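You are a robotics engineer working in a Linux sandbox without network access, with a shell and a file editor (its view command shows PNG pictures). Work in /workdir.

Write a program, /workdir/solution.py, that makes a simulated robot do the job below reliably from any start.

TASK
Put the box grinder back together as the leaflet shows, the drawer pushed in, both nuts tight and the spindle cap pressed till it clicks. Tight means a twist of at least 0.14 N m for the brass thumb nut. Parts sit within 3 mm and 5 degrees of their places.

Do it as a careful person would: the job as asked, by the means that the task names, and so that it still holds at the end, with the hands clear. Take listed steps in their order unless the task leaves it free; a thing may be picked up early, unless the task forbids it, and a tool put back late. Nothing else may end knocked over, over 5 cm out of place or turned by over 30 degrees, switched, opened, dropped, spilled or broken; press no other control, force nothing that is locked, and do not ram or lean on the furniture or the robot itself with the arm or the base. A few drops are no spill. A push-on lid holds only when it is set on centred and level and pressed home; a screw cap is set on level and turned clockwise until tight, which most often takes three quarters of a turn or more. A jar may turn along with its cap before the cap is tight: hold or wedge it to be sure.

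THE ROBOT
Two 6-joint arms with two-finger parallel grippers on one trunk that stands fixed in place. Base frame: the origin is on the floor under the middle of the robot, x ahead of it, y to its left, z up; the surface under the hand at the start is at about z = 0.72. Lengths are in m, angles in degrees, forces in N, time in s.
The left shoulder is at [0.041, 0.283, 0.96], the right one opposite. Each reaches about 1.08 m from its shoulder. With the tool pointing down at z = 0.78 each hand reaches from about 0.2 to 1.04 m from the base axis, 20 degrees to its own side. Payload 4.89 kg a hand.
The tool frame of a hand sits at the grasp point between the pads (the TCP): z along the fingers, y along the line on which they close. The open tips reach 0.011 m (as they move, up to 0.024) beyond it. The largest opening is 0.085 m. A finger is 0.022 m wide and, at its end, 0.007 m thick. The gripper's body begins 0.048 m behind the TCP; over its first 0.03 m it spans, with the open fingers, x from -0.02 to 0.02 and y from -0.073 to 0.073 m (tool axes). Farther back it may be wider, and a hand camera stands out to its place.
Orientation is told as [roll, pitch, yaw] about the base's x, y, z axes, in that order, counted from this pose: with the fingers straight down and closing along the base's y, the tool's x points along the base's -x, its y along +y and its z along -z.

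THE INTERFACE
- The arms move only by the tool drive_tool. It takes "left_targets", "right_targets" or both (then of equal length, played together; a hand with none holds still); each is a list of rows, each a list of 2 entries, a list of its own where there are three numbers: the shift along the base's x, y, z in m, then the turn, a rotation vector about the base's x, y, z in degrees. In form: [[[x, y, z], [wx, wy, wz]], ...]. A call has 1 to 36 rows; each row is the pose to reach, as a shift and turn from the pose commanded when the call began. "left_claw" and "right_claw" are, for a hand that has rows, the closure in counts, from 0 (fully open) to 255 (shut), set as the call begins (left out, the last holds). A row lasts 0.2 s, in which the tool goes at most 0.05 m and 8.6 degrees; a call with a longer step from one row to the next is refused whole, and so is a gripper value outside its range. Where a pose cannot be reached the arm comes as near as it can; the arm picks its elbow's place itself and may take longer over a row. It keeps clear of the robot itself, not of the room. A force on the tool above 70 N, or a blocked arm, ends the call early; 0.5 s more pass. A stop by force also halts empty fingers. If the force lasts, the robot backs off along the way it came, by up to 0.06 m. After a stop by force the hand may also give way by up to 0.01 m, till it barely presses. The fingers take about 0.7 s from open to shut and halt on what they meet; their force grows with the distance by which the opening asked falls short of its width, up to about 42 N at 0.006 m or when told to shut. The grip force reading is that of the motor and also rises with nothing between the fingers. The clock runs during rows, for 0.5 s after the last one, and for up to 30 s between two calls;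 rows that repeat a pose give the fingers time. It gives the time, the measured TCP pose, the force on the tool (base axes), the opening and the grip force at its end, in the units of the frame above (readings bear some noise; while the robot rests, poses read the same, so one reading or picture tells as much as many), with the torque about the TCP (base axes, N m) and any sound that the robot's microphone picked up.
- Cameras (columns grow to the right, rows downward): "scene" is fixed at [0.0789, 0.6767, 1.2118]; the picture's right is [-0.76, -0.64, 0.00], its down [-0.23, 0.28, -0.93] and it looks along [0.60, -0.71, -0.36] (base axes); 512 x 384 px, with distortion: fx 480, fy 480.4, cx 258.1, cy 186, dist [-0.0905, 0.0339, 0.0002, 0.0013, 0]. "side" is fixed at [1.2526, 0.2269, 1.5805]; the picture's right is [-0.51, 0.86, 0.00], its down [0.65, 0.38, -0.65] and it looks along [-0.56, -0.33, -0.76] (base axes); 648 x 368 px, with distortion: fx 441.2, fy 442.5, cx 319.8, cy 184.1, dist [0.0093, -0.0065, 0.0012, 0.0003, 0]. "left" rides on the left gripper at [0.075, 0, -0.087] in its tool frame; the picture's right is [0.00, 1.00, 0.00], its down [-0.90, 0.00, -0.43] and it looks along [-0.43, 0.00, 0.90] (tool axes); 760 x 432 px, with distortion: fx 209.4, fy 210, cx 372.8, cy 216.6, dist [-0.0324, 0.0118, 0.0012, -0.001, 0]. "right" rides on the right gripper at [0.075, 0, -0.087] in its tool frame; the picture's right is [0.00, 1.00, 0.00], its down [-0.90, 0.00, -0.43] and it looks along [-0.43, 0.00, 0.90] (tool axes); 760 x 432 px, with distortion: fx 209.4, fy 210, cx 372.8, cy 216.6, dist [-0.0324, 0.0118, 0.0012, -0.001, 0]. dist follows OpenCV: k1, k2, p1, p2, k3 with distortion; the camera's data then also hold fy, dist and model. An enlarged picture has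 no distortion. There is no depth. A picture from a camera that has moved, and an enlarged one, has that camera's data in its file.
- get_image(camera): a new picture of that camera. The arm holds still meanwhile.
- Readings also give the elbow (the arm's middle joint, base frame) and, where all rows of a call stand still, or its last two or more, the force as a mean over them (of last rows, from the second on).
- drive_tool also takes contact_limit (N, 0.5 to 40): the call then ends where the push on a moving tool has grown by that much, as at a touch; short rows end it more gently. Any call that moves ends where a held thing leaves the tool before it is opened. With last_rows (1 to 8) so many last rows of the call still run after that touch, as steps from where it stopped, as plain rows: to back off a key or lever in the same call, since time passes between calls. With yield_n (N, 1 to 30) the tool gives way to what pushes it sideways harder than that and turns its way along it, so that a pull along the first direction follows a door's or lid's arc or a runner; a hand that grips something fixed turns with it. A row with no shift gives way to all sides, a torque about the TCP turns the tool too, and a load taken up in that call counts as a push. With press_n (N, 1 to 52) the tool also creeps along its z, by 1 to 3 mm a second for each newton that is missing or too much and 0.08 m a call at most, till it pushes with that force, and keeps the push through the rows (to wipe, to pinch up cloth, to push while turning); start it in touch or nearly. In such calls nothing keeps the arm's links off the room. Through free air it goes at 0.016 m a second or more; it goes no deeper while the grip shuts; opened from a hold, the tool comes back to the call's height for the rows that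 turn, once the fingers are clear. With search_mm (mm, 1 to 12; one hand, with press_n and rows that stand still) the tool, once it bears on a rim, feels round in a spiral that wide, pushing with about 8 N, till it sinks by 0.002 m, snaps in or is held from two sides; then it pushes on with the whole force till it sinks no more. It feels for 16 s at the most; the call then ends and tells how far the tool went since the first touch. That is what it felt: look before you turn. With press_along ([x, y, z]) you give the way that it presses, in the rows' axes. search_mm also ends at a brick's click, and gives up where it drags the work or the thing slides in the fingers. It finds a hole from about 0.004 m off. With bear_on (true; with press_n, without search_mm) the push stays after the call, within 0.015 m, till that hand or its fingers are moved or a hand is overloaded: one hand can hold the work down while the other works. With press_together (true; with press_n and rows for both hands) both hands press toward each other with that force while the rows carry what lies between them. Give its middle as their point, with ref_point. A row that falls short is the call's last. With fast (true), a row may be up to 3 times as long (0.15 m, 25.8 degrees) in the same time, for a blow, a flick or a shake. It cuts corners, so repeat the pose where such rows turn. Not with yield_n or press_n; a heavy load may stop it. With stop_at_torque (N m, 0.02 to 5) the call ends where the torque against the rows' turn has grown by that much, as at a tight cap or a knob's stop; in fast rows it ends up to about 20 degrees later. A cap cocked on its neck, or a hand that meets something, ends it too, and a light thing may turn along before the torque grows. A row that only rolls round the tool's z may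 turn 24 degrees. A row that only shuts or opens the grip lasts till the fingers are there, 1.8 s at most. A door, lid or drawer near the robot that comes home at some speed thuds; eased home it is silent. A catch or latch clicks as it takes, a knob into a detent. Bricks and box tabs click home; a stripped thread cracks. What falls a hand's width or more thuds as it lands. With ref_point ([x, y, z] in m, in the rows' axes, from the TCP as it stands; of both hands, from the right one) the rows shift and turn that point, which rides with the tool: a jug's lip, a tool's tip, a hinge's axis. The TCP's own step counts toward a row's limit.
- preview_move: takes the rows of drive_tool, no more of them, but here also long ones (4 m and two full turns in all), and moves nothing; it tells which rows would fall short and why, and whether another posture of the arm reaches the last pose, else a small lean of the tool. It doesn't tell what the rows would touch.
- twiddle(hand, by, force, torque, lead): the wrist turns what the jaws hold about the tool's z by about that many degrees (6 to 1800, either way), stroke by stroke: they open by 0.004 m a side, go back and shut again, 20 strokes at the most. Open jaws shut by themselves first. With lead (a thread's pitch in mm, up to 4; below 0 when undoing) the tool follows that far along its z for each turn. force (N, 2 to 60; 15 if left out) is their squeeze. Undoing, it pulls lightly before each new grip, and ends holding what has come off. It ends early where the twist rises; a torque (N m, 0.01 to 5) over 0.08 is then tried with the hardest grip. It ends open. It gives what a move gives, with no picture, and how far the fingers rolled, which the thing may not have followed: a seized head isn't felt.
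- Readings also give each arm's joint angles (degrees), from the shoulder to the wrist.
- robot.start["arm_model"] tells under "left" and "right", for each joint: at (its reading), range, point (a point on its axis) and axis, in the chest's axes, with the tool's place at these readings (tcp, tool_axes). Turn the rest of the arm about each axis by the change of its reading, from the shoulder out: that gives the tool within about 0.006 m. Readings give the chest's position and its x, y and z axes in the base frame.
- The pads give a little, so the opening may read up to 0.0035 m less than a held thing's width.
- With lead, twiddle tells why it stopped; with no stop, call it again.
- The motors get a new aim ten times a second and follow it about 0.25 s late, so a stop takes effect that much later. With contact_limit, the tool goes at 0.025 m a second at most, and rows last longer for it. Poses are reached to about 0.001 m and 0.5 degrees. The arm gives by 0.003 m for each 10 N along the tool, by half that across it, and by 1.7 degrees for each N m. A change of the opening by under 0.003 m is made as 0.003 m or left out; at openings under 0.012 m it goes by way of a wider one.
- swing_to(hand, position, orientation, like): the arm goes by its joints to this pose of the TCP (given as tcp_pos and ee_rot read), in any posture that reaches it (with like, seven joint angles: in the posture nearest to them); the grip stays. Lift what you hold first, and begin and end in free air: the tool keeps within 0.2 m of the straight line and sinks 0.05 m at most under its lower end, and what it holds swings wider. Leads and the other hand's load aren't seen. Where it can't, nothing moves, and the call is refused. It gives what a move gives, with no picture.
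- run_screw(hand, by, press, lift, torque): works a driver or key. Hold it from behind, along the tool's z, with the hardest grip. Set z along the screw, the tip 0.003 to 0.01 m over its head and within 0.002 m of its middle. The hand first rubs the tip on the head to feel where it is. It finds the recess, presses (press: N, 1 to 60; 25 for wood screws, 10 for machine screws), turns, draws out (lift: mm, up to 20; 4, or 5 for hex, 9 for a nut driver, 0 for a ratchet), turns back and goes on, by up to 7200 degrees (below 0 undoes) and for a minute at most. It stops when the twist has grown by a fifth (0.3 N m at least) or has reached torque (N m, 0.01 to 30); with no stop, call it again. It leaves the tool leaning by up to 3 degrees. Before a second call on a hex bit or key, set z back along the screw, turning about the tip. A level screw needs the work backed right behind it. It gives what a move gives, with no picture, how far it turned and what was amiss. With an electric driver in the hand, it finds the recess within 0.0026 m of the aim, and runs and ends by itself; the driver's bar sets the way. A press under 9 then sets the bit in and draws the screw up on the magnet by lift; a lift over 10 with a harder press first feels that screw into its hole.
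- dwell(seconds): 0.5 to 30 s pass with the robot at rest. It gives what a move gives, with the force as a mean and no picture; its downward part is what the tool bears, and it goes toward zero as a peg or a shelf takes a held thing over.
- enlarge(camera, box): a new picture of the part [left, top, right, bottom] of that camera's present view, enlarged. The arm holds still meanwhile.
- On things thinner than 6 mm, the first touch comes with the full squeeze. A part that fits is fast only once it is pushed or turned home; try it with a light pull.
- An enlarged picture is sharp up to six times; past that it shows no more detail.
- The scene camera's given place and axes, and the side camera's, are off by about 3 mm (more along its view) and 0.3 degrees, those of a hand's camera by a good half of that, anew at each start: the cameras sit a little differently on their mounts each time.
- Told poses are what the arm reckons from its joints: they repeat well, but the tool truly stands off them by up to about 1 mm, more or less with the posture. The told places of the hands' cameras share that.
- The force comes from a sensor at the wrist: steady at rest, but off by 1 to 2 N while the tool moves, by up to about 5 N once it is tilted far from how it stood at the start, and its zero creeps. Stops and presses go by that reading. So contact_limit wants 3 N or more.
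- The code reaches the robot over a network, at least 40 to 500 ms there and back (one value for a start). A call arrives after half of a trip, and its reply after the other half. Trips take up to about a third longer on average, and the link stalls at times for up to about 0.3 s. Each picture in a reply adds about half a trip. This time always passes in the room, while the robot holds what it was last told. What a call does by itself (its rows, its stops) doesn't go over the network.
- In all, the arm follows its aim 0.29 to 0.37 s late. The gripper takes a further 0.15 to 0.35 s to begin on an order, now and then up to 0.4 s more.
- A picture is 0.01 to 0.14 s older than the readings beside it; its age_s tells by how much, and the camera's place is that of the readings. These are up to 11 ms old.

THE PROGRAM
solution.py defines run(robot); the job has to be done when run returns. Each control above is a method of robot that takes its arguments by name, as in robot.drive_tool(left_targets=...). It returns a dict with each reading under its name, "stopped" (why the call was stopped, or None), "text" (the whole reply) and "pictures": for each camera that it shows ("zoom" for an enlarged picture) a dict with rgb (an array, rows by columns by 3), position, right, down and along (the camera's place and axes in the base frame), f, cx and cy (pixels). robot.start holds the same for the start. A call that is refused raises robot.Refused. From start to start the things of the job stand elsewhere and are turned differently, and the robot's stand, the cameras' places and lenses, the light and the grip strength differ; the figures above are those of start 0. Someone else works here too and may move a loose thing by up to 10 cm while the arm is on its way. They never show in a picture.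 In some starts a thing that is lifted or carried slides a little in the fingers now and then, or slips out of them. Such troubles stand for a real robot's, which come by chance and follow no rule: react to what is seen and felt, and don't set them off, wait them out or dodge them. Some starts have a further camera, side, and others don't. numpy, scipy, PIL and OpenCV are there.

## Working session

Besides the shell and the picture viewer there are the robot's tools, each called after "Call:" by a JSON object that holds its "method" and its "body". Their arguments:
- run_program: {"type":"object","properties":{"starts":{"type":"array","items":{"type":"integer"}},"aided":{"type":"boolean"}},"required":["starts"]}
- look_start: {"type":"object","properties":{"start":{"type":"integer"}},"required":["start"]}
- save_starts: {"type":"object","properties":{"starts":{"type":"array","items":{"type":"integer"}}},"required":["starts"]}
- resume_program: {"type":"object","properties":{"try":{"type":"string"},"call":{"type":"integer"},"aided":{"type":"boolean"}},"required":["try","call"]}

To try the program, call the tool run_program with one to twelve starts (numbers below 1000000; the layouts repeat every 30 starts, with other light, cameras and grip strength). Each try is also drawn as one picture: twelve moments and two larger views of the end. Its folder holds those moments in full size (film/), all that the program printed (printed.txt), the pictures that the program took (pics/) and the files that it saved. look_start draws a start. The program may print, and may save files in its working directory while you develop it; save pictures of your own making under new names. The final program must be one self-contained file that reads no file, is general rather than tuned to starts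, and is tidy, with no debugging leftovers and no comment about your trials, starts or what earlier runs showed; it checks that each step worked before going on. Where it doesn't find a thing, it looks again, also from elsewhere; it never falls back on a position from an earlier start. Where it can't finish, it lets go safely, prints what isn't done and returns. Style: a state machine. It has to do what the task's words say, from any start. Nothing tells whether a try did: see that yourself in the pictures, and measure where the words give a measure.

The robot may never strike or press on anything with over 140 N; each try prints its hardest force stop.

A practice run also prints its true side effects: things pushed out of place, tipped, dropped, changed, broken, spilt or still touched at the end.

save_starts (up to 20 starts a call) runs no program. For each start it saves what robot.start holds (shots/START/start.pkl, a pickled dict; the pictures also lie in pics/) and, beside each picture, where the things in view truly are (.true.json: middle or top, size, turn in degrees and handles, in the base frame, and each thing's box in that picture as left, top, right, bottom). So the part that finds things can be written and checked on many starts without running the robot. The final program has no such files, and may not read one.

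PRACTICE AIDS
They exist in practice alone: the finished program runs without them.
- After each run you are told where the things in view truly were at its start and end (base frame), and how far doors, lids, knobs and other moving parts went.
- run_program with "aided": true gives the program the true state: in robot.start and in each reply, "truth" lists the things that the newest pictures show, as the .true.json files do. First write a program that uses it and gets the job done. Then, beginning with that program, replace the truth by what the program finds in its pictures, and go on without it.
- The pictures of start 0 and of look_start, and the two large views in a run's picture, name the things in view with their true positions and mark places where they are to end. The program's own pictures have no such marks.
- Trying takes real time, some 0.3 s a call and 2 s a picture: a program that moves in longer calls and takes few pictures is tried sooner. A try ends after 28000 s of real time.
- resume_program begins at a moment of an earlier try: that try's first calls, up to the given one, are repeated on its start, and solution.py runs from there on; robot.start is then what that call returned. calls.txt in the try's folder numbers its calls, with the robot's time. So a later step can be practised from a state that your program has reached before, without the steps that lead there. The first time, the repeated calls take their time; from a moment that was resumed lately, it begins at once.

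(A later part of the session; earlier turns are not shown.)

```bash
cd /workdir && cat src/a_geom.py src/b_models.py src/d_arm.py
```

```text
import collections
import contextlib
import enum
import functools
import itertools
import operator

import cv2
import numpy as np
from scipy.spatial import cKDTree
from scipy.spatial.transform import Rotation

MM = 1e-3
X, Y, Z = np.eye(3)
first = operator.itemgetter(0)


# ---------------------------------------------------------------- poses (4 x 4 matrices)

def unit(v):
    v = np.asarray(v, float)
    return v / np.maximum(np.linalg.norm(v, axis=-1, keepdims=True), 1e-12)


def turn(vector):
    """Rotation matrix of a rotation vector in degrees."""
    return cv2.Rodrigues(np.radians(np.asarray(vector, float)))[0]


def turn_of(R):
    """Rotation vector, in degrees, of a rotation matrix."""
    return np.degrees(Rotation.from_matrix(R[:3, :3]).as_rotvec())


def turn_between(a, b):
    """The shortest rotation that takes direction a to direction b."""
    axis = np.cross(a, b)
    if np.linalg.norm(axis) < 1e-9:
        return np.eye(3) if a @ b > 0 else turn(180 * unit(np.cross(a, [.6, .7, .1])))
    return turn(unit(axis) * angle(a, b))


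def turn_size(A, B):
    """The angle between two poses."""
    return float(np.degrees(np.arccos(np.clip(((A[:3, :3] * B[:3, :3]).sum() - 1) / 2, -1, 1))))


def angle(a, b):
    return float(np.degrees(np.arctan2(np.linalg.norm(np.cross(a, b)), np.dot(a, b))))


def heading(v):
    return float(np.degrees(np.arctan2(v[1], v[0])))


def wrap(a, period=360):
    return (a + period / 2) % period - period / 2


def pose(p=(0, 0, 0), R=None):
    T = np.eye(4)
    T[:3, 3] = p
    if R is not None:
        T[:3, :3] = R
    return T


def inv(T):
    return pose(-T[:3, :3].T @ T[:3, 3], T[:3, :3].T)


def apply(T, points):
    return np.asarray(points, float) @ T[:3, :3].T + T[:3, 3]


def shifted(T, shift):
    return pose(T[:3, 3] + shift, T[:3, :3])


def turned(T, R, pivot):
    return pose(pivot + R @ (T[:3, 3] - pivot), R @ T[:3, :3])


def mean_pose(poses):
    mean = np.mean(poses, axis=0)
    u, _, vt = np.linalg.svd(mean[:3, :3])
    return pose(mean[:3, 3], u @ vt)


def camera_pose(data):
    return mean_pose([pose(data['position'], np.stack([data['right'], data['down'], data['along']], axis=1))])


# ---------------------------------------------------------------- solid shapes

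class Shape:
    """A rigid body of blocks and turned pieces. It is described in mm and answers in m."""

    def __init__(self, spacing=2.0):
        self.spacing = spacing
        self.blocks, self.block_stuff = [], []      # corners lo, hi
        self.bands, self.band_stuff = [], []        # cone surfaces: origin, axis, r0, h0, r1, h1, gap
        self.turned = []                            # origin, axis, profile
        self.lines = []                             # points, tangents, outward directions

    def _steps(self, length):
        n = max(2, int(round(length / self.spacing)))
        return (np.arange(n) + .5) / n

    def line(self, a, b, out=(0, 0, 1)):
        a, b = np.array(a, float), np.array(b, float)
        s = self._steps(np.linalg.norm(b - a))[:, None]
        self.lines.append(np.hstack([(a + s * (b - a)) * MM, 0 * s + unit(b - a), 0 * s + unit(out)]))
        return self

    def circle(self, at, r, axis=Z, out=(0, 1), gap=0):
        e1, e2 = self._across(axis)
        a = 2 * np.pi * self._steps(max(2 * np.pi * r, 10 * self.spacing))[:, None]
        a = a[np.abs(np.cos(a[:, 0])) <= np.cos(np.radians(gap))]
        radial = np.cos(a) * e1 + np.sin(a) * e2
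        self.lines.append(np.hstack([(np.array(at) + r * radial) * MM, np.cross(axis, radial),
                                     unit(out[0] * radial + out[1] * axis)]))
        return self

    def rectangle(self, x0, x1, y0, y1, z, up=1):
        corners = [(x0, y0, z), (x1, y0, z), (x1, y1, z), (x0, y1, z)]
        for i in range(4):
            self.line(corners[i - 1], corners[i], (0, 0, up))
        return self

    def block(self, stuff, x0, x1, y0, y1, z0, z1, edges=True):
        ends = np.sort([[x0, y0, z0], [x1, y1, z1]], axis=0).astype(float)
        self.blocks.append(ends * MM)
        self.block_stuff.append(stuff)
        if edges:
            for k, (i, j) in itertools.product(range(3), itertools.product((0, 1), repeat=2)):
                a, out = ends[0].copy(), np.zeros(3)
                for axis, side in (((k + 1) % 3, i), ((k + 2) % 3, j)):
                    out[axis] = 2 * side - 1
                    a[axis] = ends[side, axis]
                b = a.copy()
                b[k] = ends[1, k]
                self.line(a, b, out)
        return self

    def lathe(self, stuff, profile, at=(0, 0, 0), axis=Z, gap=0, smooth=()):
        """Turn a profile of (radius, height), running out along the bottom and back in along the top.
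        gap cuts two opposite sectors out; smooth lists the corners that show no edge."""
        profile, at = np.array(profile, float), np.array(at, float)
        self.turned.append((at * MM, axis, profile * MM))
        step = np.roll(profile, -1, 0) - profile
        normal = unit(step[:, ::-1] * [1, -1])
        for i, (r, h) in enumerate(profile):
            r1, h1 = profile[(i + 1) % len(profile)]
            if r > 0 or r1 > 0:
                self.bands.append([*(at * MM), *axis, r * MM, h * MM, r1 * MM, h1 * MM, np.cos(np.radians(gap))])
                self.band_stuff.append(stuff)
            if r > 0 and i not in smooth:
                self.circle(at + h * axis, r, axis, normal[i] + normal[i - 1], gap)
            for a in (gap, -gap, 180 + gap, 180 - gap) if gap else ():
                radial = turn(a * axis) @ self._across(axis)[0]
                self.line(at + r * radial + h * axis, at + r1 * radial + h1 * axis,
                          normal[i, 0] * radial + normal[i, 1] * axis)
        return self

    def rod(self, stuff, r, h0, h1, at=(0, 0, 0), axis=Z):
        return self.lathe(stuff, [(0, h0), (r, h0), (r, h1), (0, h1)], at, axis)

    @staticmethod
    def _across(axis):
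        e1 = X if abs(axis[0]) < .9 else Y
        return e1, np.cross(axis, e1)

    def done(self):
        self.blocks = np.array(self.blocks).reshape(-1, 2, 3)
        self.bands = np.array(self.bands).reshape(-1, 11)
        self.lines = np.vstack(self.lines) if self.lines else np.zeros((0, 9))
        self.stuff = np.array(self.block_stuff + self.band_stuff)
        hull = [np.array(list(itertools.product(*b.T))) for b in self.blocks]
        a = np.radians(np.arange(0, 360, 15))[:, None]
        for at, axis, profile in self.turned:
            e1, e2 = self._across(axis)
            hull += [at + h * axis + r * (np.cos(a) * e1 + np.sin(a) * e2) for r, h in profile if r > 0]
        self.hull = np.vstack(hull)
        self.middle = (self.hull.min(0) + self.hull.max(0)) / 2
        self.radius = np.linalg.norm(self.hull - self.middle, axis=1).max()
        return self

    def skin(self):
        """Points all over the surface, a few mm apart."""
        step = max(2 * MM, self.radius / 16)
        lo, hi = self.hull.min(0), self.hull.max(0)
        grid = np.stack(np.meshgrid(*[np.linspace(a, b, int((b - a) / step) + 2) for a, b in zip(lo, hi)]), -1).reshape(-1, 3)
        grid = grid[np.abs(self.distance(grid)) < step / 2]
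        d = self.distance(grid)
        slope = unit(np.stack([self.distance(grid + 1e-5 * e) - d for e in (X, Y, Z)], axis=1))
        return np.vstack([grid - d[:, None] * slope, self.lines[::2, :3], self.hull[::3]])

    def cast(self, start, way):
        """For rays (start, unit way): the distance to each surface of the shape, inf where it is missed."""
        start, way = start[:, None], way[:, None]
        found = []
        with np.errstate(all='ignore'):
            if len(self.blocks):
                a, b = (self.blocks[:, 0] - start) / way, (self.blocks[:, 1] - start) / way
                near, far = np.minimum(a, b).max(2), np.maximum(a, b).min(2)
                found.append(np.where((far > near) & (far > 0), np.maximum(near, 0), np.inf))
            if len(self.bands):
                axis, (r0, h0, r1, h1, gap) = self.bands[:, 3:6], self.bands[:, 6:].T
                o = start - self.bands[:, :3]
                oh, wh = (o * axis).sum(2), (way * axis).sum(2)
                oo, ow, ww = (o * o).sum(2) - oh * oh, (o * way).sum(2) - oh * wh, 1 - wh * wh
                flat = np.abs(h1 - h0) < 1e-7
                slope = (r1 - r0) / np.where(flat, 1, h1 - h0)
                ro, rw = r0 + slope * (oh - h0), slope * wh
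                a, b = ww - rw * rw, ow - ro * rw
                root = np.sqrt(b * b - a * (oo - ro * ro))
                best = np.full(oh.shape, np.inf)
                for sign in (-1, 1):
                    t = np.where(flat, (h0 - oh) / wh, (sign * root - b) / a)
                    r = np.sqrt(np.abs(oo + 2 * ow * t + ww * t * t))
                    s = np.where(flat, (r - r0) / (r1 - r0), (oh + wh * t - h0) / (h1 - h0))
                    hit = (t > 0) & (s >= 0) & (s <= 1) & ((gap == 1) | (np.abs(o[..., 0] + way[..., 0] * t) <= gap * r))
                    best = np.where(hit, np.minimum(best, t), best)
                found.append(best)
        return np.hstack(found)

    def hides(self, points, eye):
        """Which of these points lie behind the shape as seen from the eye."""
        way = eye - points
        length = np.linalg.norm(way, axis=1)
        way /= length[:, None]
        near = np.linalg.norm(np.cross(self.middle - points, way), axis=1) < self.radius
        hidden = np.zeros(len(points), bool)
        if near.any():
            hidden[near] = self.cast(points[near], way[near]).min(1) < length[near]
        return hidden

    def face(self, eye, n=16):
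        """Points spread evenly over what an eye sees of the shape, and what each is made of."""
        ahead = unit(self.middle - eye)
        e1 = unit(np.cross(ahead, [.53, .31, .79]))
        a, b = (np.mgrid[:n, :n].reshape(2, -1, 1) * 2 + 1 - n) / n * self.radius
        way = unit(self.middle + a * e1 + b * np.cross(ahead, e1) - eye)
        depth = self.cast(eye + 0 * way, way)
        hit = np.isfinite(depth.min(1))
        return eye + way[hit] * depth[hit].min(1, keepdims=True), self.stuff[depth[hit].argmin(1)]

    def bulk(self):
        """How many points face() gives, on average."""
        return np.mean([len(self.face(self.middle + unit(way) * .3, 32)[0]) for way in (Z, X + Z, Y + Z)]) / 4

    def outline(self, eye):
        """The lines along which the round surfaces turn away from the eye."""
        found = []
        for band in self.bands:
            at, axis, (r0, h0, r1, h1, gap) = band[:3], band[3:6], band[6:]
            length = np.hypot(r1 - r0, h1 - h0)
            if h1 - h0 < 1e-7 or length < .6 * self.spacing * MM:
                continue
            nr, nh = (h1 - h0) / length, (r0 - r1) / length
            height = (eye - at) @ axis
            e1 = eye - at - height * axis
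            off = np.linalg.norm(e1)
            reach = nr * r0 + nh * (h0 - height)
            if abs(reach) >= nr * off:
                continue
            e1, c = e1 / off, reach / (nr * off)
            e2 = np.array([axis[1] * e1[2] - axis[2] * e1[1], axis[2] * e1[0] - axis[0] * e1[2],
                           axis[0] * e1[1] - axis[1] * e1[0]])
            s = self._steps(length / MM)[:, None]
            for sign in (-1, 1):
                radial = c * e1 + sign * np.sqrt(1 - c * c) * e2
                if gap == 1 or abs(radial[0]) <= gap:
                    step = (r1 - r0) * radial + (h1 - h0) * axis
                    found.append(np.hstack([at + r0 * radial + h0 * axis + s * step, 0 * s + step / length,
                                            0 * s + nr * radial + nh * axis]))
        return found

    def edges(self, eye, most=None):
        """Points and tangents of the edges that an eye (in the shape's frame) sees."""
        lines = np.vstack([self.lines] + self.outline(eye))
        if most and len(lines) > most:
            lines = lines[np.linspace(0, len(lines) - 1, most).astype(int)]
        way = unit(eye - lines[:, :3])
        seen = ~self.hides(lines[:, :3] + .15 * MM * lines[:, 6:] + .5 * MM * way, eye)
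        seen &= np.abs((way * lines[:, 3:6]).sum(1)) < .97
        return lines[seen, :3], lines[seen, 3:6]

    def distance(self, points):
        """Signed distance of points to the shape."""
        best = np.full(len(points), np.inf)
        for lo, hi in self.blocks:
            d = np.maximum(lo - points, points - hi)
            best = np.minimum(best, np.linalg.norm(np.maximum(d, 0), axis=1) + np.minimum(d.max(1), 0))
        for at, axis, profile in self.turned:
            h = (points - at) @ axis
            q = np.stack([np.linalg.norm(points - at - h[:, None] * axis, axis=1), h], 1)[:, None] - profile
            step = np.roll(profile, -1, 0) - profile
            s = np.clip((q * step).sum(2) / (step * step).sum(1), 0, 1)
            gap = np.linalg.norm(q - s[..., None] * step, axis=2)
            gap[:, (profile[:, 0] == 0) & (step[:, 0] == 0)] = np.inf
            with np.errstate(all='ignore'):
                along = q[..., 1] / step[:, 1]
                crossings = ((q[..., 1] >= 0) != (q[..., 1] >= step[:, 1])) & (along * step[:, 0] > q[..., 0])
            best = np.minimum(best, gap.min(1) * np.where(crossings.sum(1) % 2, -1, 1))
        return best


# ---------------------------------------------------------------- the parts of the grinder

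WALNUT, PINE, BLACK, STEEL, WHITE, GREEN, BRASS, GREY, BLUE = range(9)

# mean and spread of each material's log(red / green), log(green / blue) and log(green), against the work board's
COLOURS = np.array([[.36, .24, -.15, .05, .06, .35], [.18, .30, .18, .05, .07, .40], [.01, -.01, -.70, .06, .06, .25],
                    [.03, .04, .15, .06, .07, .45], [.01, .03, .65, .05, .06, .25], [-.58, .06, -.3, .22, .09, .50],
                    [.27, .85, -.05, .10, .24, .70], [.00, .00, -.03, .05, .06, .25], [-.28, -.15, -.1, .09, .07, .40]],
                   np.float32)

BOX_FLOOR, BOX_TOP, BOSS_TOP, STUD_TOP = 9.8, 67.0, 76.9, 93.0      # heights above the box's foot, mm
KNOB_END, CAP_HEIGHT = 57.8, 16.2                                   # from the drawer's and the cap's origin, mm
STUD = 48.0                                                         # the studs stand at +-(STUD, STUD)


def box_shape():
    s = Shape(3).block(WALNUT, -61.7, 61.7, -61.7, 61.7, 0, BOX_FLOOR).block(WALNUT, -61.7, 61.7, -61.7, 61.7, 57, BOX_TOP)
    s.block(WALNUT, -36.3, 36.3, 36, 51.7, BOX_FLOOR, 57, edges=False).line((-51.7, 51.7, BOX_FLOOR), (51.7, 51.7, BOX_FLOOR))
    s.spacing = 2
    for k in (-1, 1):
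        s.block(WALNUT, 36.3 * k, 51.7 * k, -51.7, 51.7, BOX_FLOOR, 57, edges=False)
        corners = [(51.7 * k, 51.7), (51.7 * k, -51.7), (36.3 * k, -51.7), (36.3 * k, 0)]
        for a, b in itertools.pairwise(corners):
            s.line((*a, BOX_FLOOR), (*b, BOX_FLOOR))
< truncated lines 336-341 >
... (20.55, BOSS_TOP)], gap=15.3).done()


def drawer_shape():
    s = Shape(2.5).block(PINE, -41.7, 41.7, -38.7, -31, 0, 44.2)
    for x0, x1, y0, y1, z1 in ((-35, 35, -31, 55, 4), (-35, -30.5, -31, 55, 39), (30.5, 35, -31, 55, 39),
                               (-35, 35, 50.2, 55, 39), (-35, 35, -31, -26, 39)):
        s.block(PINE, x0, x1, y0, y1, 0, z1, edges=False)
    s.rectangle(-35, 35, -31, 54.9, 39).rectangle(-30.5, 30.5, -26, 50.2, 39)
    s.rectangle(-30.3, 30.3, -25.8, 50, 4.2).rectangle(-35.1, 35.1, -31, 55.1, .3)
    for k in (-1, 1):
        s.line((35 * k, 55, 0), (35 * k, 55, 39), (k, 1, 0))
    s.spacing = 1.5
    return s.lathe(WALNUT, [(0, 38.7), (4, 38.7), (4, 46.4), (7.9, 46.4), (7.9, 56), (6, 57.8), (0, 57.8)], (0, 0, 23.5), -Y).done()


def ring_shape():
    s = Shape(2).lathe(WHITE, [(12.9, 0), (20, 0), (20, 19.6), (12.9, 19.6)])
    s.spacing = 1
    return s.block(WHITE, 19.3, 26, -4.65, 4.65, 0, 8.9).block(WHITE, -19.3, -26, -4.65, 4.65, 0, 8.9).done()


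def spindle_shape():
    s = Shape(1.5).rod(STEEL, 2.5, 0, 9).lathe(WHITE, [(0, 9), (12.1, 9), (12.1, 11.7), (6.5, 28), (0, 28)], smooth=(2,))
    s.lathe(STEEL, [(0, 28), (6.5, 28), (6.5, 49.8), (3.9, 49.8), (3.9, 62), (0, 62)])
    return s.block(STEEL, -2.82, 2.82, -2.82, 2.82, 62, 77).rod(STEEL, 2.35, 77, 86.5).done()


def hopper_shape():
    s = Shape(2.5).lathe(GREEN, [(20.3, 0), (24.2, 0), (24.2, 9), (37.5, 37.4), (34.35, 37.4), (20.3, 9)])
    for k in (-1, 1):
        s.block(GREEN, 22.7 * k, 78.4 * k, -8.9, 8.9, 0, 3.1).block(GREEN, 7 * k, 33.5 * k, -5, 5, 32, 37.4)
    s.spacing = 1.5
    s.circle((68, 0, 3.1), 3.45).circle((-68, 0, 3.1), 3.45)
    return s.lathe(BRASS, [(4.25, 32), (8.5, 32), (8.5, 43), (4.25, 43)]).done()


def nut_shape():
    return Shape(1.2).lathe(BRASS, [(3.3, 0), (6.8, 0), (6.8, 4), (11, 4.5), (11, 13.5), (10.5, 14), (3.8, 14), (3.3, 13.5)]).done()


def crank_shape():
    s = Shape(1.5).block(STEEL, -8.9, 8.9, -8.9, 8.9, 0, 13.6).block(STEEL, 8.9, 79.9, -5.9, 5.9, 0, 2.7)
    s.rectangle(-3, 3, -3, 3, 13.6).rectangle(-3, 3, -3, 3, 0, up=-1)
    return s.lathe(PINE, [(0, 5.7), (11, 5.7), (11, 27.8), (8, 30.8), (0, 30.8)], (72, 0, 0)).done()


def cap_shape():
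    profile = [(2.6, 0), (9, 0), (9, 9.4), (8.4, 12.5), (4.5, 15.4), (0, 16.2), (0, 9), (2.4, 9)]
    return Shape(1.2).lathe(BLACK, profile, smooth=(4, 7)).done()


def doorway_shape():
    """Just those edges of the box that show where its opening is."""
    s = Shape(1.5).block(WALNUT, -36, 36, -50, 0, 0, 1, edges=False)
    for x in (-36.2, 36.2):
        s.line((x, -51.8, BOX_FLOOR + 3), (x, -51.8, 50), -Y).line((x, -48, BOX_FLOOR + .1), (x, -20, BOX_FLOOR + .1))
    return s.done()


def square_shape():
    """The top of the spindle, with its square."""
    return Shape(.5).block(STEEL, -2.82, 2.82, -2.82, 2.82, 62, 77).rod(STEEL, 2.35, 77, 86.5).done()


def stand_shape():
    return Shape(1.5).lathe(PINE, [(2.9, 0), (16, 0), (16, 10), (2.9, 10)]).done()


def board_shape():
    return Shape(6).block(GREY, -150, 150, -310, 310, -9, 0, edges=False).rectangle(-146.5, 146.5, -306.5, 306.5, 0).done()


def leaflet_shape():
    s = Shape(4).block(WHITE, 0, 70, -210, 210, 0, 297, edges=False).block(WHITE, 0, 170, -210, 210, 0, 160, edges=False)
    for a, b in itertools.pairwise([(0, -210, 297), (0, -210, 0), (0, 210, 0), (0, 210, 297)]):
        s.line(a, b, -X)
    return s.done()


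SHAPES = dict(doorway=doorway_shape(), square=square_shape(), stand=stand_shape(), board=board_shape(), leaflet=leaflet_shape(),
              box=box_shape(), drawer=drawer_shape(), ring=ring_shape(), spindle=spindle_shape(),
              hopper=hopper_shape(), nut=nut_shape(), crank=crank_shape(), cap=cap_shape())

# the ways in which a part can lie: its direction that points up, and after how many degrees of turning it looks the same
RESTS = dict(box=[(Z, 180)], drawer=[(Z, 360)], hopper=[(Z, 180)], stand=[(Z, 0)],
             ring=[(Z, 180), (-Z, 180), (Y, 360)],
             spindle=[(Z, 0), (X - .13 * Z, 360)],
             nut=[(Z, 0), (-Z, 0), (X, 360), (X + Z, 360)],
             crank=[(Z, 360), (Y, 360), (-Y, 360), (.23 * X - Z, 360)],
             cap=[(Z, 0), (-Z, 0), (X, 360)])


# ---------------------------------------------------------------- the gripper, in the tool frame

OPEN = .0852
DOWN = np.diag([-1., 1., -1.])


def tip_reach(width):
    """How far the finger tips reach beyond the TCP at this opening."""
    return np.sqrt(.0575 ** 2 - (width / 2 - .0057) ** 2) - .033


@functools.lru_cache(None)
def gripper_shape(width_mm, with_camera=True):
    h, t = width_mm / 2, tip_reach(width_mm * MM) / MM
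    s = Shape()
    for k in (-1, 1):
        for x, y0, y1, z0, z1 in ((11, h, h + 7.3, t - 37.5, t), (7.5, h + 7.3, h + 13.5, t - 37.5, t - 7.5),
                                  (14, h, h + 15, t - 56, t - 37.5), (14, h + 15, h + 31, t - 58, t - 43),
                                  (14, h + 10, 44 + .69 * h, t - 72, t - 58), (14, 30, 63 + .24 * h, -95, t - 72),
                                  (20, 5, h + 14, -80, t - 56)):
            s.block(BLACK, -x, x, y0 * k, y1 * k, z0, z1, edges=False)
    s.block(BLACK, -20, 20, -38, 38, -100, -48, edges=False).block(BLACK, -30, 30, -38, 38, -100, -80, edges=False)
    if with_camera:
        s.block(BLACK, -38, 38, -38, 38, -205, -100, edges=False).block(BLACK, -56, -30, -20, 20, -140, -84, edges=False)
        s.block(BLACK, 38, 100, -18, 18, -126, -84, edges=False)
    return s.done()


def pads_shape(width):
    """The edges of the finger pads that the hand's own camera sees."""
    h, t = width / 2 / MM, tip_reach(width) / MM
    s = Shape(1.5)
    for k in (-1, 1):
        s.block(BLACK, -10, 10, (h + 1) * k, (h + 6) * k, t - 36, t - 4, edges=False)
        for a, b in (((11, 6.77, -36), (11, 6.77, -6)), ((11, 1.66, -36), (11, 1.66, -6)), ((11, 2.1, -37.05), (11, 6.3, -37.05)),
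                     ((11, 2.2, -2.87), (11, 6.3, -2.87)), ((-11, .15, -36), (-11, .15, -7)), ((-5, .15, .53), (5, .15, .53)),
                     ((-11, .2, -36.95), (-11, 1.6, -36.95))):
            s.line(*((np.array([a, b]) + [-.35, h, t]) * [1, k, 1]), X)
    return s.done()


# ---------------------------------------------------------------- the arms

ROW_SHIFT, ROW_TURN, MOST_ROWS = .04, 8.0, 36


class Trouble(Exception):
    """A step did not work out."""


class Lost(Trouble):
    """Something can't be found, however long it is looked for."""


class Arm:
    """One arm with its gripper and its camera."""

    def __init__(self, robot, name):
        self.robot, self.name = robot, name
        model = robot.start['arm_model'][name]
        point, axis = np.array(model['point']), np.array(model['axis'])
        self.side = axis[0, 2]
        self.base = robot.start['chest position'] + point[0]
        self.upper, self.fore = (np.linalg.norm(np.cross(point[i] - point[j], axis[1])) for i, j in ((3, 1), (4, 3)))
        self.offset = (point[5] - point[0]) @ axis[1]
        self.wrist = abs((point[6] - point[5]) @ axis[5])
        self.hand = abs((model['tcp'] - point[5]) @ axis[6])
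        self.limits = np.array(model['range'])[[0, 1, 3, 4, 5, 6]]
        self.lens = robot.start['pictures'][name]
        self.read(robot.start)
        self.aim = self.pose                    # the pose last commanded, around which the tool comes to rest
        self.told_mounts = [inv(self.pose) @ camera_pose(self.lens)]
        self.mount = self.told_mounts[0]        # the camera in the tool frame
        self.tint = None                        # the colour of the work board in its pictures
        self.held = None                        # the thing between the fingers

    def read(self, reply):
        R = Rotation.from_euler('xyz', reply[self.name + '_ee_rot'], degrees=True).as_matrix() @ DOWN
        self.pose = self.reading = pose(reply[self.name + '_tcp_pos'], R)
        self.width = reply[self.name + '_gripper_width']
        self.force = np.array(reply.get(self.name + '_mean force', reply[self.name + '_force']))
        self.reply = reply

    def call(self, control, **arguments):
        self.read(getattr(self.robot, control)(**arguments))
        self.aim = self.pose
        if self.held and (self.width < .002 or 'left the tool' in self.reply['text']):
            thing, self.held = self.held, None
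            thing.attach(None)
            raise Trouble(f'the {thing.name} has slipped out of the fingers')
        return self.reply

    # ------------------------------------------------------------ kinematics

    def posture(self, T):
        """Joint angles, and the places of elbow, wrist joints and flange, at a tool pose; None if out of reach."""
        t = T[:3, 2]
        inner = T[:3, 3] - self.hand * t
        v = inner - self.base
        if np.hypot(*v[:2]) < .25:
            return None
        azimuth = np.arctan2(v[1], v[0]) - np.arcsin(self.offset / np.hypot(*v[:2]))
        e = np.array([np.cos(azimuth), np.sin(azimuth), 0])
        n = np.array([-e[1], e[0], 0])
        roll = unit([-t[2] * n[1], t[2] * n[0], t[0] * n[1] - t[1] * n[0]])
        outer = inner - self.wrist * roll
        out, up = (outer - self.base) @ e, outer[2] - self.base[2]
        bend = (out ** 2 + up ** 2 - self.upper ** 2 - self.fore ** 2) / (2 * self.upper * self.fore)
        if abs(bend) > np.cos(np.radians(16)) or abs(t @ n) > .9:
            return None
        elbow = np.arccos(bend)
        lift = np.arctan2(out, up) - np.arctan2(self.fore * np.sin(elbow), self.upper + self.fore * bend)
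        pitch = np.arctan2(-roll[2], roll @ e)
        spin = np.arctan2(roll @ T[:3, 1], -roll @ T[:3, 0])
        q = np.degrees([self.side * azimuth, lift, elbow, lift + elbow - pitch,
                        np.pi / 2 - self.side * np.arcsin(t @ n), self.side * spin])
        if (q < self.limits[:, 0] + 4).any() or (q > self.limits[:, 1] - 4).any():
            return None
        joint = self.base + self.upper * (np.sin(lift) * e + np.cos(lift) * Z)
        return q, np.array([joint, outer - self.offset * n, outer, inner, T[:3, 3] - .19 * t])

    def reaches(self, T):
        return self.posture(T) is not None

    @functools.lru_cache(None)
    def range_at(self, height):
        """How far from the shoulder the tool gets at this height when it points down."""
        return max(d for d in np.arange(.4, 1.2, .005) if self.reaches(pose([self.base[0] + d, self.base[1], height], DOWN)))

    def bearing(self, point):
        """The heading from the shoulder to a point."""
        return heading(point - self.base)

    def line(self, start, goal, shift=ROW_SHIFT, pivot=np.zeros(3)):
        """Poses from start to goal, rolling the way that the wrist allows; None if they are out of reach.
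        The pivot, a point of the tool frame, goes in a straight line."""
        swing = turn_of(turn_between(start[:3, 2], goal[:3, 2]))
        roll = heading((turn(swing) @ start[:3, :3]).T @ goal[:3, 0])
        a, b = apply(start, pivot), apply(goal, pivot)
        for spin in (roll, roll - np.copysign(360, roll)):
            n = int(np.ceil(max(1, np.linalg.norm(b - a) / shift, np.hypot(spin, np.linalg.norm(swing)) / ROW_TURN)))
            path = []
            for s in np.arange(n + 1) / n:
                R = turn(s * swing) @ start[:3, :3] @ turn(s * spin * Z)
                path.append(pose(a + s * (b - a) - R @ pivot, R))
            postures = [self.posture(T) for T in path]
            if all(postures[1:]) and np.abs(np.diff([p[0][5] for p in postures if p])).max(initial=0) < 90:
                return path[1:]
        return None

    # ------------------------------------------------------------ motion

    def rows(self, path):
        return [[(T[:3, 3] - self.aim[:3, 3]).tolist(), turn_of(T[:3, :3] @ self.aim[:3, :3].T).tolist()] for T in path]

    def follow(self, path, opening=None, **options):
        """Drive through these poses; tells why the arm stopped early, or None."""
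        if opening is not None:
            options[self.name + '_claw'] = int(np.clip(round(254 * (1 - opening / OPEN)), 0, 255))
        while path:
            rows = list(itertools.takewhile(lambda row: np.linalg.norm(row[1]) < 170, self.rows(path[:MOST_ROWS])))
            if self.call('drive_tool', **{self.name + '_targets': rows}, **options)['stopped'] or 'press_n' in options:
                return self.reply['stopped']
            end, path = path[len(rows) - 1], path[len(rows):]
            if np.linalg.norm((end - self.pose)[:3, 3]) < .005:
                self.aim = mean_pose([end] * 3 + [self.pose]) if np.linalg.norm(rows[-1][0]) > .004 else end
        return None

    def move(self, goal, speed=.2, **options):
        """Go straight to a pose."""
        path = self.line(self.aim, goal, min(ROW_SHIFT, speed * .2), self.held.placing[:3, 3] if self.held else np.zeros(3))
        if path is None:
            raise Trouble(f'the {self.name} arm does not reach there')
        return self.follow(path + [goal], **options)

    def set_opening(self, width):
        self.follow([self.aim], opening=width)

    # ------------------------------------------------------------ the camera

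    def picture(self, points, zoom=6.0):
        """An enlarged picture that shows all these points."""
        q = apply(inv(self.pose @ self.mount), points)
        q = q[:, :2] / np.maximum(q[:, 2:], .02)
        r2 = np.minimum((q * q).sum(1, keepdims=True), 3)
        uv = q * (1 + self.lens['dist'][0] * r2 + self.lens['dist'][1] * r2 * r2) * self.lens['f']
        uv += [self.lens['cx'], self.lens['cy']]
        size = np.array(self.lens['rgb'].shape[1::-1])
        lo, hi = np.clip(uv.min(0), 0, size), np.clip(uv.max(0), 0, size)
        half = size / 2 * min(1, max(1 / zoom, *((hi - lo) / size)))
        middle = np.clip((lo + hi) / 2, half, size - half)
        box = [int(round(v)) for v in (*(middle - half), *(middle + half))]
        data = self.robot.enlarge(camera=self.name, box=box)['pictures']['zoom']
        self.told_mounts.append(inv(self.reading) @ camera_pose(data))
        self.pose = camera_pose(data) @ inv(mean_pose(self.told_mounts))
        return self.view(data, self.pose)

    def view(self, data, T):
        held = [(self.held.shape, T @ self.held.placing)] if self.held else []
        return View(data, T @ self.mount, [(gripper_shape(round(self.width / MM), False), T)] + held, self.tint)

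    def picture_of(self, point, radius):
        across = (self.pose @ self.mount)[:3, :2].T * radius
        return self.picture(point + np.vstack([across, -across]))

    def calibrate(self):
        """Learn from a picture of the open fingers how the camera really sits."""
        tip, side = tip_reach(OPEN), OPEN / 2 + .012
        view = self.picture(apply(self.pose, [[.011, side, tip + .005], [.011, -side, tip - .055], [.011, side, tip - .055]]))
        view.solids = []
        self.mount = true_mount(view, self.pose, (self.width + OPEN) / 2)
```

```bash
cd /workdir && cat src/e_world.py src/g_look.py
```

```text
# ---------------------------------------------------------------- what stands where

BOARD_SIZE, BOARD_HEIGHT = np.array([.30, .62]), .009
WORK_MARGIN = .30       # nothing tall is expected within this distance of the board's ends
LINK_RADIUS = .048


class Thing:
    def __init__(self, name):
        self.name, self.kind = name, name.split()[-1]
        self.shape = SHAPES[self.kind]
        self.host = None        # the arm that holds it, or the box that it is part of
        self.placing = None     # its pose in the host's frame, or in the base frame
        self.fast = False       # it has been pushed, turned or pressed home
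        self.done = False       # it has been seen to sit in its place

    @property
    def pose(self):
        if self.host is None:
            return self.placing
        return None if self.host.pose is None else self.host.pose @ self.placing

    @pose.setter
    def pose(self, T):
        self.placing = T if self.host is None else inv(self.host.pose) @ T

    def attach(self, host):
        T, self.host = self.pose, host
        self.pose = T

    @property
    def middle(self):
        return apply(self.pose, self.shape.middle)


class World:
    def __init__(self):
        names = ('leaflet', 'box', 'hopper', 'drawer', 'ring', 'stand', 'first nut', 'second nut', 'cap', 'crank', 'spindle')
        self.things = {name: Thing(name) for name in names}
        self.table = .72
        self.board = None                   # the pose of the work board's top
        self.clutter = np.zeros((0, 3))     # points on the cloth beside the board

    def __getitem__(self, name):
        return self.things[name]

    def off_board(self, points):
        """How far points lie outside the board's edge; negative on the board."""
        if self.board is None:
            return np.full(np.shape(points)[:-1], np.inf)
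        return (np.abs(apply(inv(self.board), points)[..., :2]) - BOARD_SIZE / 2).max(-1)

    def floor(self, points, margin=0.0):
        return self.table + BOARD_HEIGHT * (self.off_board(points) < margin)

    def level_by(self, point):
        """Correct the heights of the board and the table by a point that is known to lie on them."""
        rise = np.clip(point[2] - self.floor(point, .06), -.003, .003)
        self.table, self.board = self.table + rise, shifted(self.board, rise * Z)

    def settle(self, shape, T, shifts=np.zeros((1, 3))):
        """The shifts, with the heights at which the shape then rests on the table or board."""
        points = apply(T, shape.hull)
        points = points[points[:, 2] < points[:, 2].min() + 1.2 * BOARD_HEIGHT] + shifts[:, None]
        return shifts + (self.floor(points) - points[..., 2]).max(1)[:, None] * Z

    def resting(self, shape, T):
        return shifted(T, self.settle(shape, T)[0])

    def headroom(self, shape, T):
        """The gap between a shape and the table or board under it."""
        points = apply(T, shape.hull)
        return (points[:, 2] - self.floor(points, .002)).min()

    def solids(self, skip=()):
        """Shapes and poses of the things that stand about, without these and whatever is being carried."""
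        carried = [t for t in self.things.values() if isinstance(t.host, Arm)]
        return [(t.shape, t.pose) for t in self.things.values()
                if t.pose is not None and t not in (*skip, *carried) and t.host not in carried]


class Room:
    """The free room around the things as they stand now."""

    def __init__(self, world, skip=()):
        self.world = world
        solids = world.solids(skip)
        self.points = np.vstack([world.clutter] + [apply(T, shape.skin) for shape, T in solids])
        self.walls = [(shape, inv(T)) for shape, T in solids if shape.radius > .2]

    def gap_to(self, shape, T, most=.03):
        """The gap between a shape and the things."""
        q = apply(inv(T), self.points)
        q = q[((q > shape.hull.min(0) - most) & (q < shape.hull.max(0) + most)).all(1)]
        gaps = [wall.distance(apply(back @ T, shape.hull)).min() for wall, back in self.walls]
        return min(gaps + [shape.distance(q).min(initial=most)])

    def gap(self, arm, T, width, most=.03):
        """The gap between the things and the arm at a tool pose; negative if it is out of reach."""
        posture = arm.posture(T)
        if posture is None:
            return -1.0
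        world, links = self.world, posture[1]
        gaps = [self.gap_to(gripper_shape(round(width / MM)), T, most), links[:, 2].min() - LINK_RADIUS - world.table - BOARD_HEIGHT]
        if world.board is not None:
            beside = np.abs(apply(inv(world.board), links[links[:, 2] < world.table + .4])[:, 1])
            gaps.append(BOARD_SIZE[1] / 2 + WORK_MARGIN - beside.max(initial=0))
        tall = self.points[self.points[:, 2] > links[:, 2].min() - LINK_RADIUS - most]
        for a, b in itertools.pairwise(links):
            s = np.clip((tall - a) @ (b - a) / ((b - a) @ (b - a)), 0, 1)
            gaps.append(np.linalg.norm(tall - a - s[:, None] * (b - a), axis=1).min(initial=1) - LINK_RADIUS)
        return min(gaps)

    def route(self, arm, goal, width):
        """A path to the goal that keeps clear of everything; None if there is none."""
        world, start = self.world, arm.aim

        def gap(T):
            gaps = [self.gap(arm, T, width), world.headroom(gripper_shape(round(width / MM)), T)]
            if arm.held:
                gaps += [self.gap_to(arm.held.shape, T @ arm.held.placing), world.headroom(arm.held.shape, T @ arm.held.placing)]
            return min(gaps)

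        def raised(T, height, back):
            toward = unit((arm.base - T[:3, 3]) * [1, 1, 0])
            for pull in np.arange(back, .3, .02):
                above = shifted(T, toward * pull + Z * max(0, height - T[2, 3]))
                if arm.reaches(shifted(above, -.005 * toward)):
                    break
            return above

        if not arm.reaches(goal):
            return None
        ends = [(T[:3, 3], gap(T)) for T in (start, goal)]
        far = np.hypot(*(goal - start)[:2, 3]) > .1 and not arm.held
        heights = [h for h in (0, .06, .09, .12, .15, .18, .22, .26, .32) if h > .14 or not far]
        for wanted, back, height in itertools.product((.018, .008), (0, .06, .15), heights):
            stations = [start, raised(start, world.table + height, back), raised(goal, world.table + height, back), goal]
            legs = [arm.line(a, b) for a, b in itertools.pairwise(stations) if not np.allclose(a, b, atol=1e-5)]
            if not all(legs):
                continue
            path = [T for leg in legs for T in leg]
            probes = path + [mean_pose(pair) for pair in itertools.pairwise([start] + path)]
            if all(gap(T) > min([wanted] + [g - .002 + .15 * np.linalg.norm(T[:3, 3] - p) for p, g in ends]) for T in probes):
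                return [T for leg in legs for T in leg + leg[-1:]]
        return None


def travel(world, arm, goal, opening=None):
    """Take a hand to a pose through free air."""
    path = Room(world).route(arm, goal, max(arm.width, opening or 0))
    if path is None:
        raise Trouble(f'the {arm.name} arm finds no free way')
    stopped = arm.follow(path or [goal], opening=opening)
    if stopped:
        raise Trouble(f'the {arm.name} arm was stopped on its way: {stopped}')


# ---------------------------------------------------------------- looking around

SURE = dict(box=.5, hopper=.5, nut=.5, drawer=.55, spindle=.9, crank=.75, ring=.7, cap=.8, stand=.7)
CONFIRMED = .55         # the merit that a thing needs in close views
SEEN = .5               # the share of its edges that has to show for a thing to be where it is thought


class Lookout:
    """Takes the cameras to where they see the things, and keeps the world up to date."""

    def __init__(self, robot, world, arms):
        self.robot, self.world, self.arms = robot, world, arms
        self.finder = Finder(world)
        self.surveys = 0

    @staticmethod
    def parking(arm):
        return pose((.5, -.4 * arm.side, 1.05), DOWN)

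    def park(self, arm):
        if np.linalg.norm((arm.pose - self.parking(arm))[:3, 3]) > .01:
            travel(self.world, arm, self.parking(arm))

    def use(self, arm):
        """Get the other arm out of the way."""
        self.park(self.arms[arm is self.arms[0]])
        return arm

    def nearest_arm(self, point):
        return min(self.arms, key=lambda arm: (not arm.held, np.linalg.norm(point - arm.base)))

    # ------------------------------------------------------------ from high above

    def sweep(self):
        """Overlapping pictures of the whole work area, each time from somewhat different places."""
        dx, dy = [(0, 0), (.04, -.08), (-.05, .08)][self.surveys % 3]
        self.surveys += 1
        columns, views = [(.34, -.14), (.10, -.40)], {arm: [] for arm in self.arms}
        for row, (x, pitch) in enumerate([(.6, 0), (.76, 0), (.91, -12)]):
            for ys in columns[::(-1) ** row]:
                paths = [next(filter(None, (arm.line(arm.aim, pose((x + dx - back, y + dy, 1.04), turn(pitch * Y) @ DOWN))
                                            for back in np.arange(0, .3, .02)))) for arm, y in zip(self.arms, ys)]
                n = max(map(len, paths)) + 1
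                reply = self.robot.drive_tool(**{arm.name + '_targets': arm.rows((path + path[-1:] * n)[:n])
                                                 for arm, path in zip(self.arms, paths)})
                for arm in self.arms:
                    arm.read(reply)
                    arm.aim = arm.pose
                    views[arm].append(arm.picture(apply(arm.pose @ arm.mount, [[0, -.92, 1], [0, .1, 1]])))
        for arm, taken in views.items():
            arm.tint = tint_of(taken)
            for view in taken:
                view.tint = arm.tint
        return [view for taken in views.values() for view in taken]

    def survey(self):
        """Look for everything that has no known place; tells what is still missing."""
        world = self.world
        for arm in self.arms:
            if self.surveys:
                self.park(arm)
            else:
                arm.calibrate()
        views = self.sweep()
        if world.board is None and not self.finder.surroundings(views):
            return ['work board']
        missing = [thing for thing in world.things.values() if thing.placing is None and thing.kind in SURE]
        for thing in missing:
            for merit, T in self.finder.candidates(thing, views, world.board[:3, 3], .56)[:1]:
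                thing.pose = T if merit > SURE[thing.kind] else None
        for thing in missing:
            if thing.pose is None and thing.kind != 'stand':
                self.examine(thing, self.finder.candidates(thing, views, world.board[:3, 3], .56, 8)[:4])
        return [thing.name for thing in missing if thing.pose is None and thing.kind != 'stand']

    # ------------------------------------------------------------ from close by

    def view_from(self, arm, point, radius, toward, things):
        """A picture of a place from about the given direction; None if the camera can't get there."""
        room, home = Room(self.world), unit((arm.base - point) * [1, 1, 0])
        solids = self.world.solids(things)
        attitudes = sorted(itertools.product((0, -15, -30, -45), (0, 25, -25, 50, -50, 80, -80, 120, -120)),
                           key=lambda entry: abs(entry[1]) / 2 - entry[0])
        for scale, back in sorted(itertools.product((1, 1.25, 1.6), (0, .25, .5, .9, -.25)), key=lambda e: e[0] + abs(e[1])):
            distance = scale * (.19 + .8 * radius)
            eye = point + distance * unit(unit(toward) + back * home)
            if any(shape.hides(apply(inv(T), [point + .009 * unit(eye - point)]), apply(inv(T), eye))[0] for shape, T in solids):
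                continue
            for pitch, yaw in attitudes:
                R = turn((.6 * arm.bearing(point) + yaw) * Z) @ turn(pitch * Y) @ DOWN
                ray = R.T @ (point - eye)
                T = pose(eye - R @ arm.mount[:3, 3], R)
                if radius / distance - .56 < ray[0] / ray[2] < .3 and abs(ray[1]) < .75 * ray[2] and room.gap(arm, T, arm.width) > .022:
                    if room.route(arm, T, arm.width) is not None:
                        travel(self.world, arm, T)
                        return arm.picture_of(point, radius)
        return None

    def close_views(self, arm, point, radius, thing):
        """Two pictures of a place, from either side."""
        side = np.cross(Z, unit((point - arm.base) * [1, 1, 0]))
        side *= np.copysign(.38, side @ (arm.pose[:3, 3] - point))
        return [view for k in (1, -1) if (view := self.view_from(arm, point, radius, Z + k * side, [thing]))]

    def close_look(self, thing, T, spread):
        """Look closely for a thing near a pose, and take its pose over if it is there."""
        point, shape = apply(T, thing.shape.middle), thing.shape
        views = self.close_views(self.use(self.nearest_arm(point)), point, shape.radius + spread / 2 + .008, thing)
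        merit, T = self.finder.search(thing, views, point, spread)
        if merit < CONFIRMED - .03 * sum(other.host is thing for other in self.world.things.values()):
            return False
        if angle(T[:3, 2], Z) < 4 and abs(self.world.off_board(point)) > .3 * shape.radius:
            T = turned(T, turn_between(T[:3, 2], Z), point)
            T = fit(shape, T, views, (1, 1, 1, .2, .2, 2), 1.5, self.world.solids([thing]))
        thing.pose = T
        return True

    def examine(self, thing, candidates):
        return any(self.close_look(thing, T, .5 * thing.shape.radius + .006) for _, T in candidates)

    def locate(self, thing):
        self.hunt(thing)
        if thing.kind == 'box':
            self.find_doorway()

    def hunt(self, thing):
        """Measure a thing closely where it was last known; failing that, look around there, then everywhere."""
        if thing.pose is not None:
            if self.close_look(thing, thing.pose, .2 * thing.shape.radius + .006):
                return
            place = thing.middle * [1, 1, 0] + (self.world.table + .02) * Z
            views = self.close_views(self.use(self.nearest_arm(place)), place, .13, thing)
            thing.pose = None
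            if self.examine(thing, [c for c in self.finder.candidates(thing, views, place, .2) if c[0] > .3][:2]):
                return
        for _ in range(3):
            if thing.name not in self.survey() and self.close_look(thing, thing.pose, .2 * thing.shape.radius + .006):
                return
            thing.pose = None
        raise Lost(f'the {thing.name} was not found')

    def find_doorway(self):
        """Turn the box's pose so that its opening is on the right side."""
        box, drawer, shown = self.world['box'], self.world['drawer'], []
        poses = [box.pose, box.pose @ pose(R=turn(180 * Z))]
        for T in poses:
            box.pose, face = T, apply(T, np.array([0, -82 if drawer.host is box else -62, 25]) * MM)
            view = self.view_from(self.use(self.nearest_arm(box.middle)), face, .06, Z - .85 * T[:3, 1], [box, drawer])
            sign, others = ((drawer.shape, drawer.pose), [drawer]) if drawer.host is box else ((SHAPES['doorway'], T), [])
            support = edge_support(*sign, view, self.world.solids(others)) if view else []
            shown.append(np.mean(support) if len(support) > 20 else .45)
        box.pose = poses[int(np.argmax(shown))]

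    def sight_box(self, arm, R):
        """Measure the box with the tool turned to R, from where most of it shows past the held thing."""
        box, outlooks = self.world['box'], []
        top, room = apply(box.pose, BOX_TOP * MM * Z), Room(self.world)
        for height, along, across in itertools.product((.17, .21, .26), np.arange(-.08, .2, .02), (0, -.05, .05)):
            eye = top + height * Z + (along * R[:, 0] + across * R[:, 1]) * [1, 1, 0]
            T = pose(eye - R @ arm.mount[:3, 3], R)
            held = (arm.held.shape, T @ arm.held.placing)
            if min(room.gap(arm, T, arm.width), room.gap_to(*held), self.world.headroom(*held)) > .02:
                shown = arm.view(arm.lens, T).edge_points(box.shape, box.pose, self.world.solids([box]), 200)[0]
                outlooks.append((len(shown) / np.sqrt(np.linalg.norm(eye - top)), T))
        for _, T in sorted(outlooks, key=first, reverse=True)[:2]:
            travel(self.world, arm, T)
            if self.recheck(arm, box):
                return True
        return False

    def views_on_box(self, thing, spot, radius, toward):
        """Two pictures of a spot of a part on the box, from either side of a direction. The box is measured on the way."""
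        box, arm, views = self.world['box'], self.use(self.nearest_arm(thing.middle)), []
        for _ in range(2):
            ahead = box.pose[:3, :3] @ toward
            side = np.cross(Z, unit((ahead if toward[:2].any() else thing.middle - arm.base) * [1, 1, 0]))
            for k in (1, -1):
                view = self.view_from(arm, apply(thing.pose, spot), radius, ahead + .5 * k * side, [thing])
                if view and self.recheck(arm, box):
                    views.append(view)
            if views:
                break
            self.locate(box)
        return views

    def inspect(self, thing):
        """Measure a part that is somewhere on its way into its seat; tells whether it shows there."""
        seat, shape = SEATS[thing.kind], thing.shape
        spot, toward = (np.array([0, -.04, .025]), Z - .85 * Y) if thing.kind == 'drawer' else (shape.middle, Z)
        views, others = self.views_on_box(thing, spot, shape.radius + .015, toward), self.world.solids([thing])
        home = shifted(thing.placing, seat.way * ((np.array(seat.places[0]) * MM - thing.placing[:3, 3]) @ seat.way))
        found = []
        for out in range(0, seat.entry + 3, 3):
            T = fit(shape, self.world['box'].pose @ shifted(home, -out * MM * seat.way), views, (2, 2, 2, 2, 2, 3), 3, others, wobble=.1)
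            found.append((agreement(shape, T, views, others), T))
        share, T = max(found, key=first)
        if share >= SEEN:
            thing.pose = T
        return share >= SEEN

    def find_square(self):
        """Measure where the spindle's top stands in the box, and how its square is turned."""
        spindle, shape = self.world['spindle'], SHAPES['square']
        views = self.views_on_box(spindle, shape.middle, .016, Z)
        found, others = [], self.world.solids([spindle])
        for yaw in range(0, 90, 10):
            T = fit(shape, spindle.pose @ pose(R=turn(yaw * Z)), views, (1, 1, .5, .3, .3, 6), 1.5, others, wobble=.1)
            found.append((agreement(shape, T, views, others), T))
        share, T = max(found, key=first)
        if share < SEEN:
            raise Trouble("the spindle's square does not show")
        spindle.pose = T

    # ------------------------------------------------------------ from where the hand stands

    def refit(self, thing, views, doubt):
        """Correct a thing's pose by these pictures; tells whether it shows there."""
        others = self.world.solids([thing])
        T = fit(thing.shape, thing.pose, views, doubt, 2 * max(doubt[:3]) + 1, others, wobble=.02)
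        if agreement(thing.shape, T, views, others) < SEEN:
            return False
        thing.pose = T
        return True

    def recheck(self, arm, thing, doubt=(1, 1, .5, .5, .5, 1.5)):
        return self.refit(thing, [arm.picture_of(thing.middle, thing.shape.radius + .006)], doubt)

    def check_grip(self, arm):
        """Measure how the held thing sits between the pads; tells whether it shows there."""
        thing = arm.held
        view, others = arm.picture_of(thing.middle, thing.shape.radius + .008), self.world.solids([thing])
        view.solids, found = view.solids[:1], []
        closing = arm.pose[:3, 1]
        across = unit(np.cross(Z, closing))
        pads = pose(apply(arm.pose, (tip_reach(arm.width) - .005) * Z), np.stack([across, closing, np.cross(across, closing)], 1))
        for T, doubt, bonus in ((thing.pose, (.6, .3, .4, .5, 1, 1), .04), (self.finder.slid(thing, view, pads), (1.2, .4, 3, 1, 5, 1.5), 0)):
            T = fit(thing.shape, T, [view], doubt, 2.5, others, pads[:3, :3], .02)
            found.append((agreement(thing.shape, T, [view], others) + bonus, T))
        share, T = max(found, key=first)
        if share >= SEEN:
            thing.pose = T
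        return share >= SEEN
```

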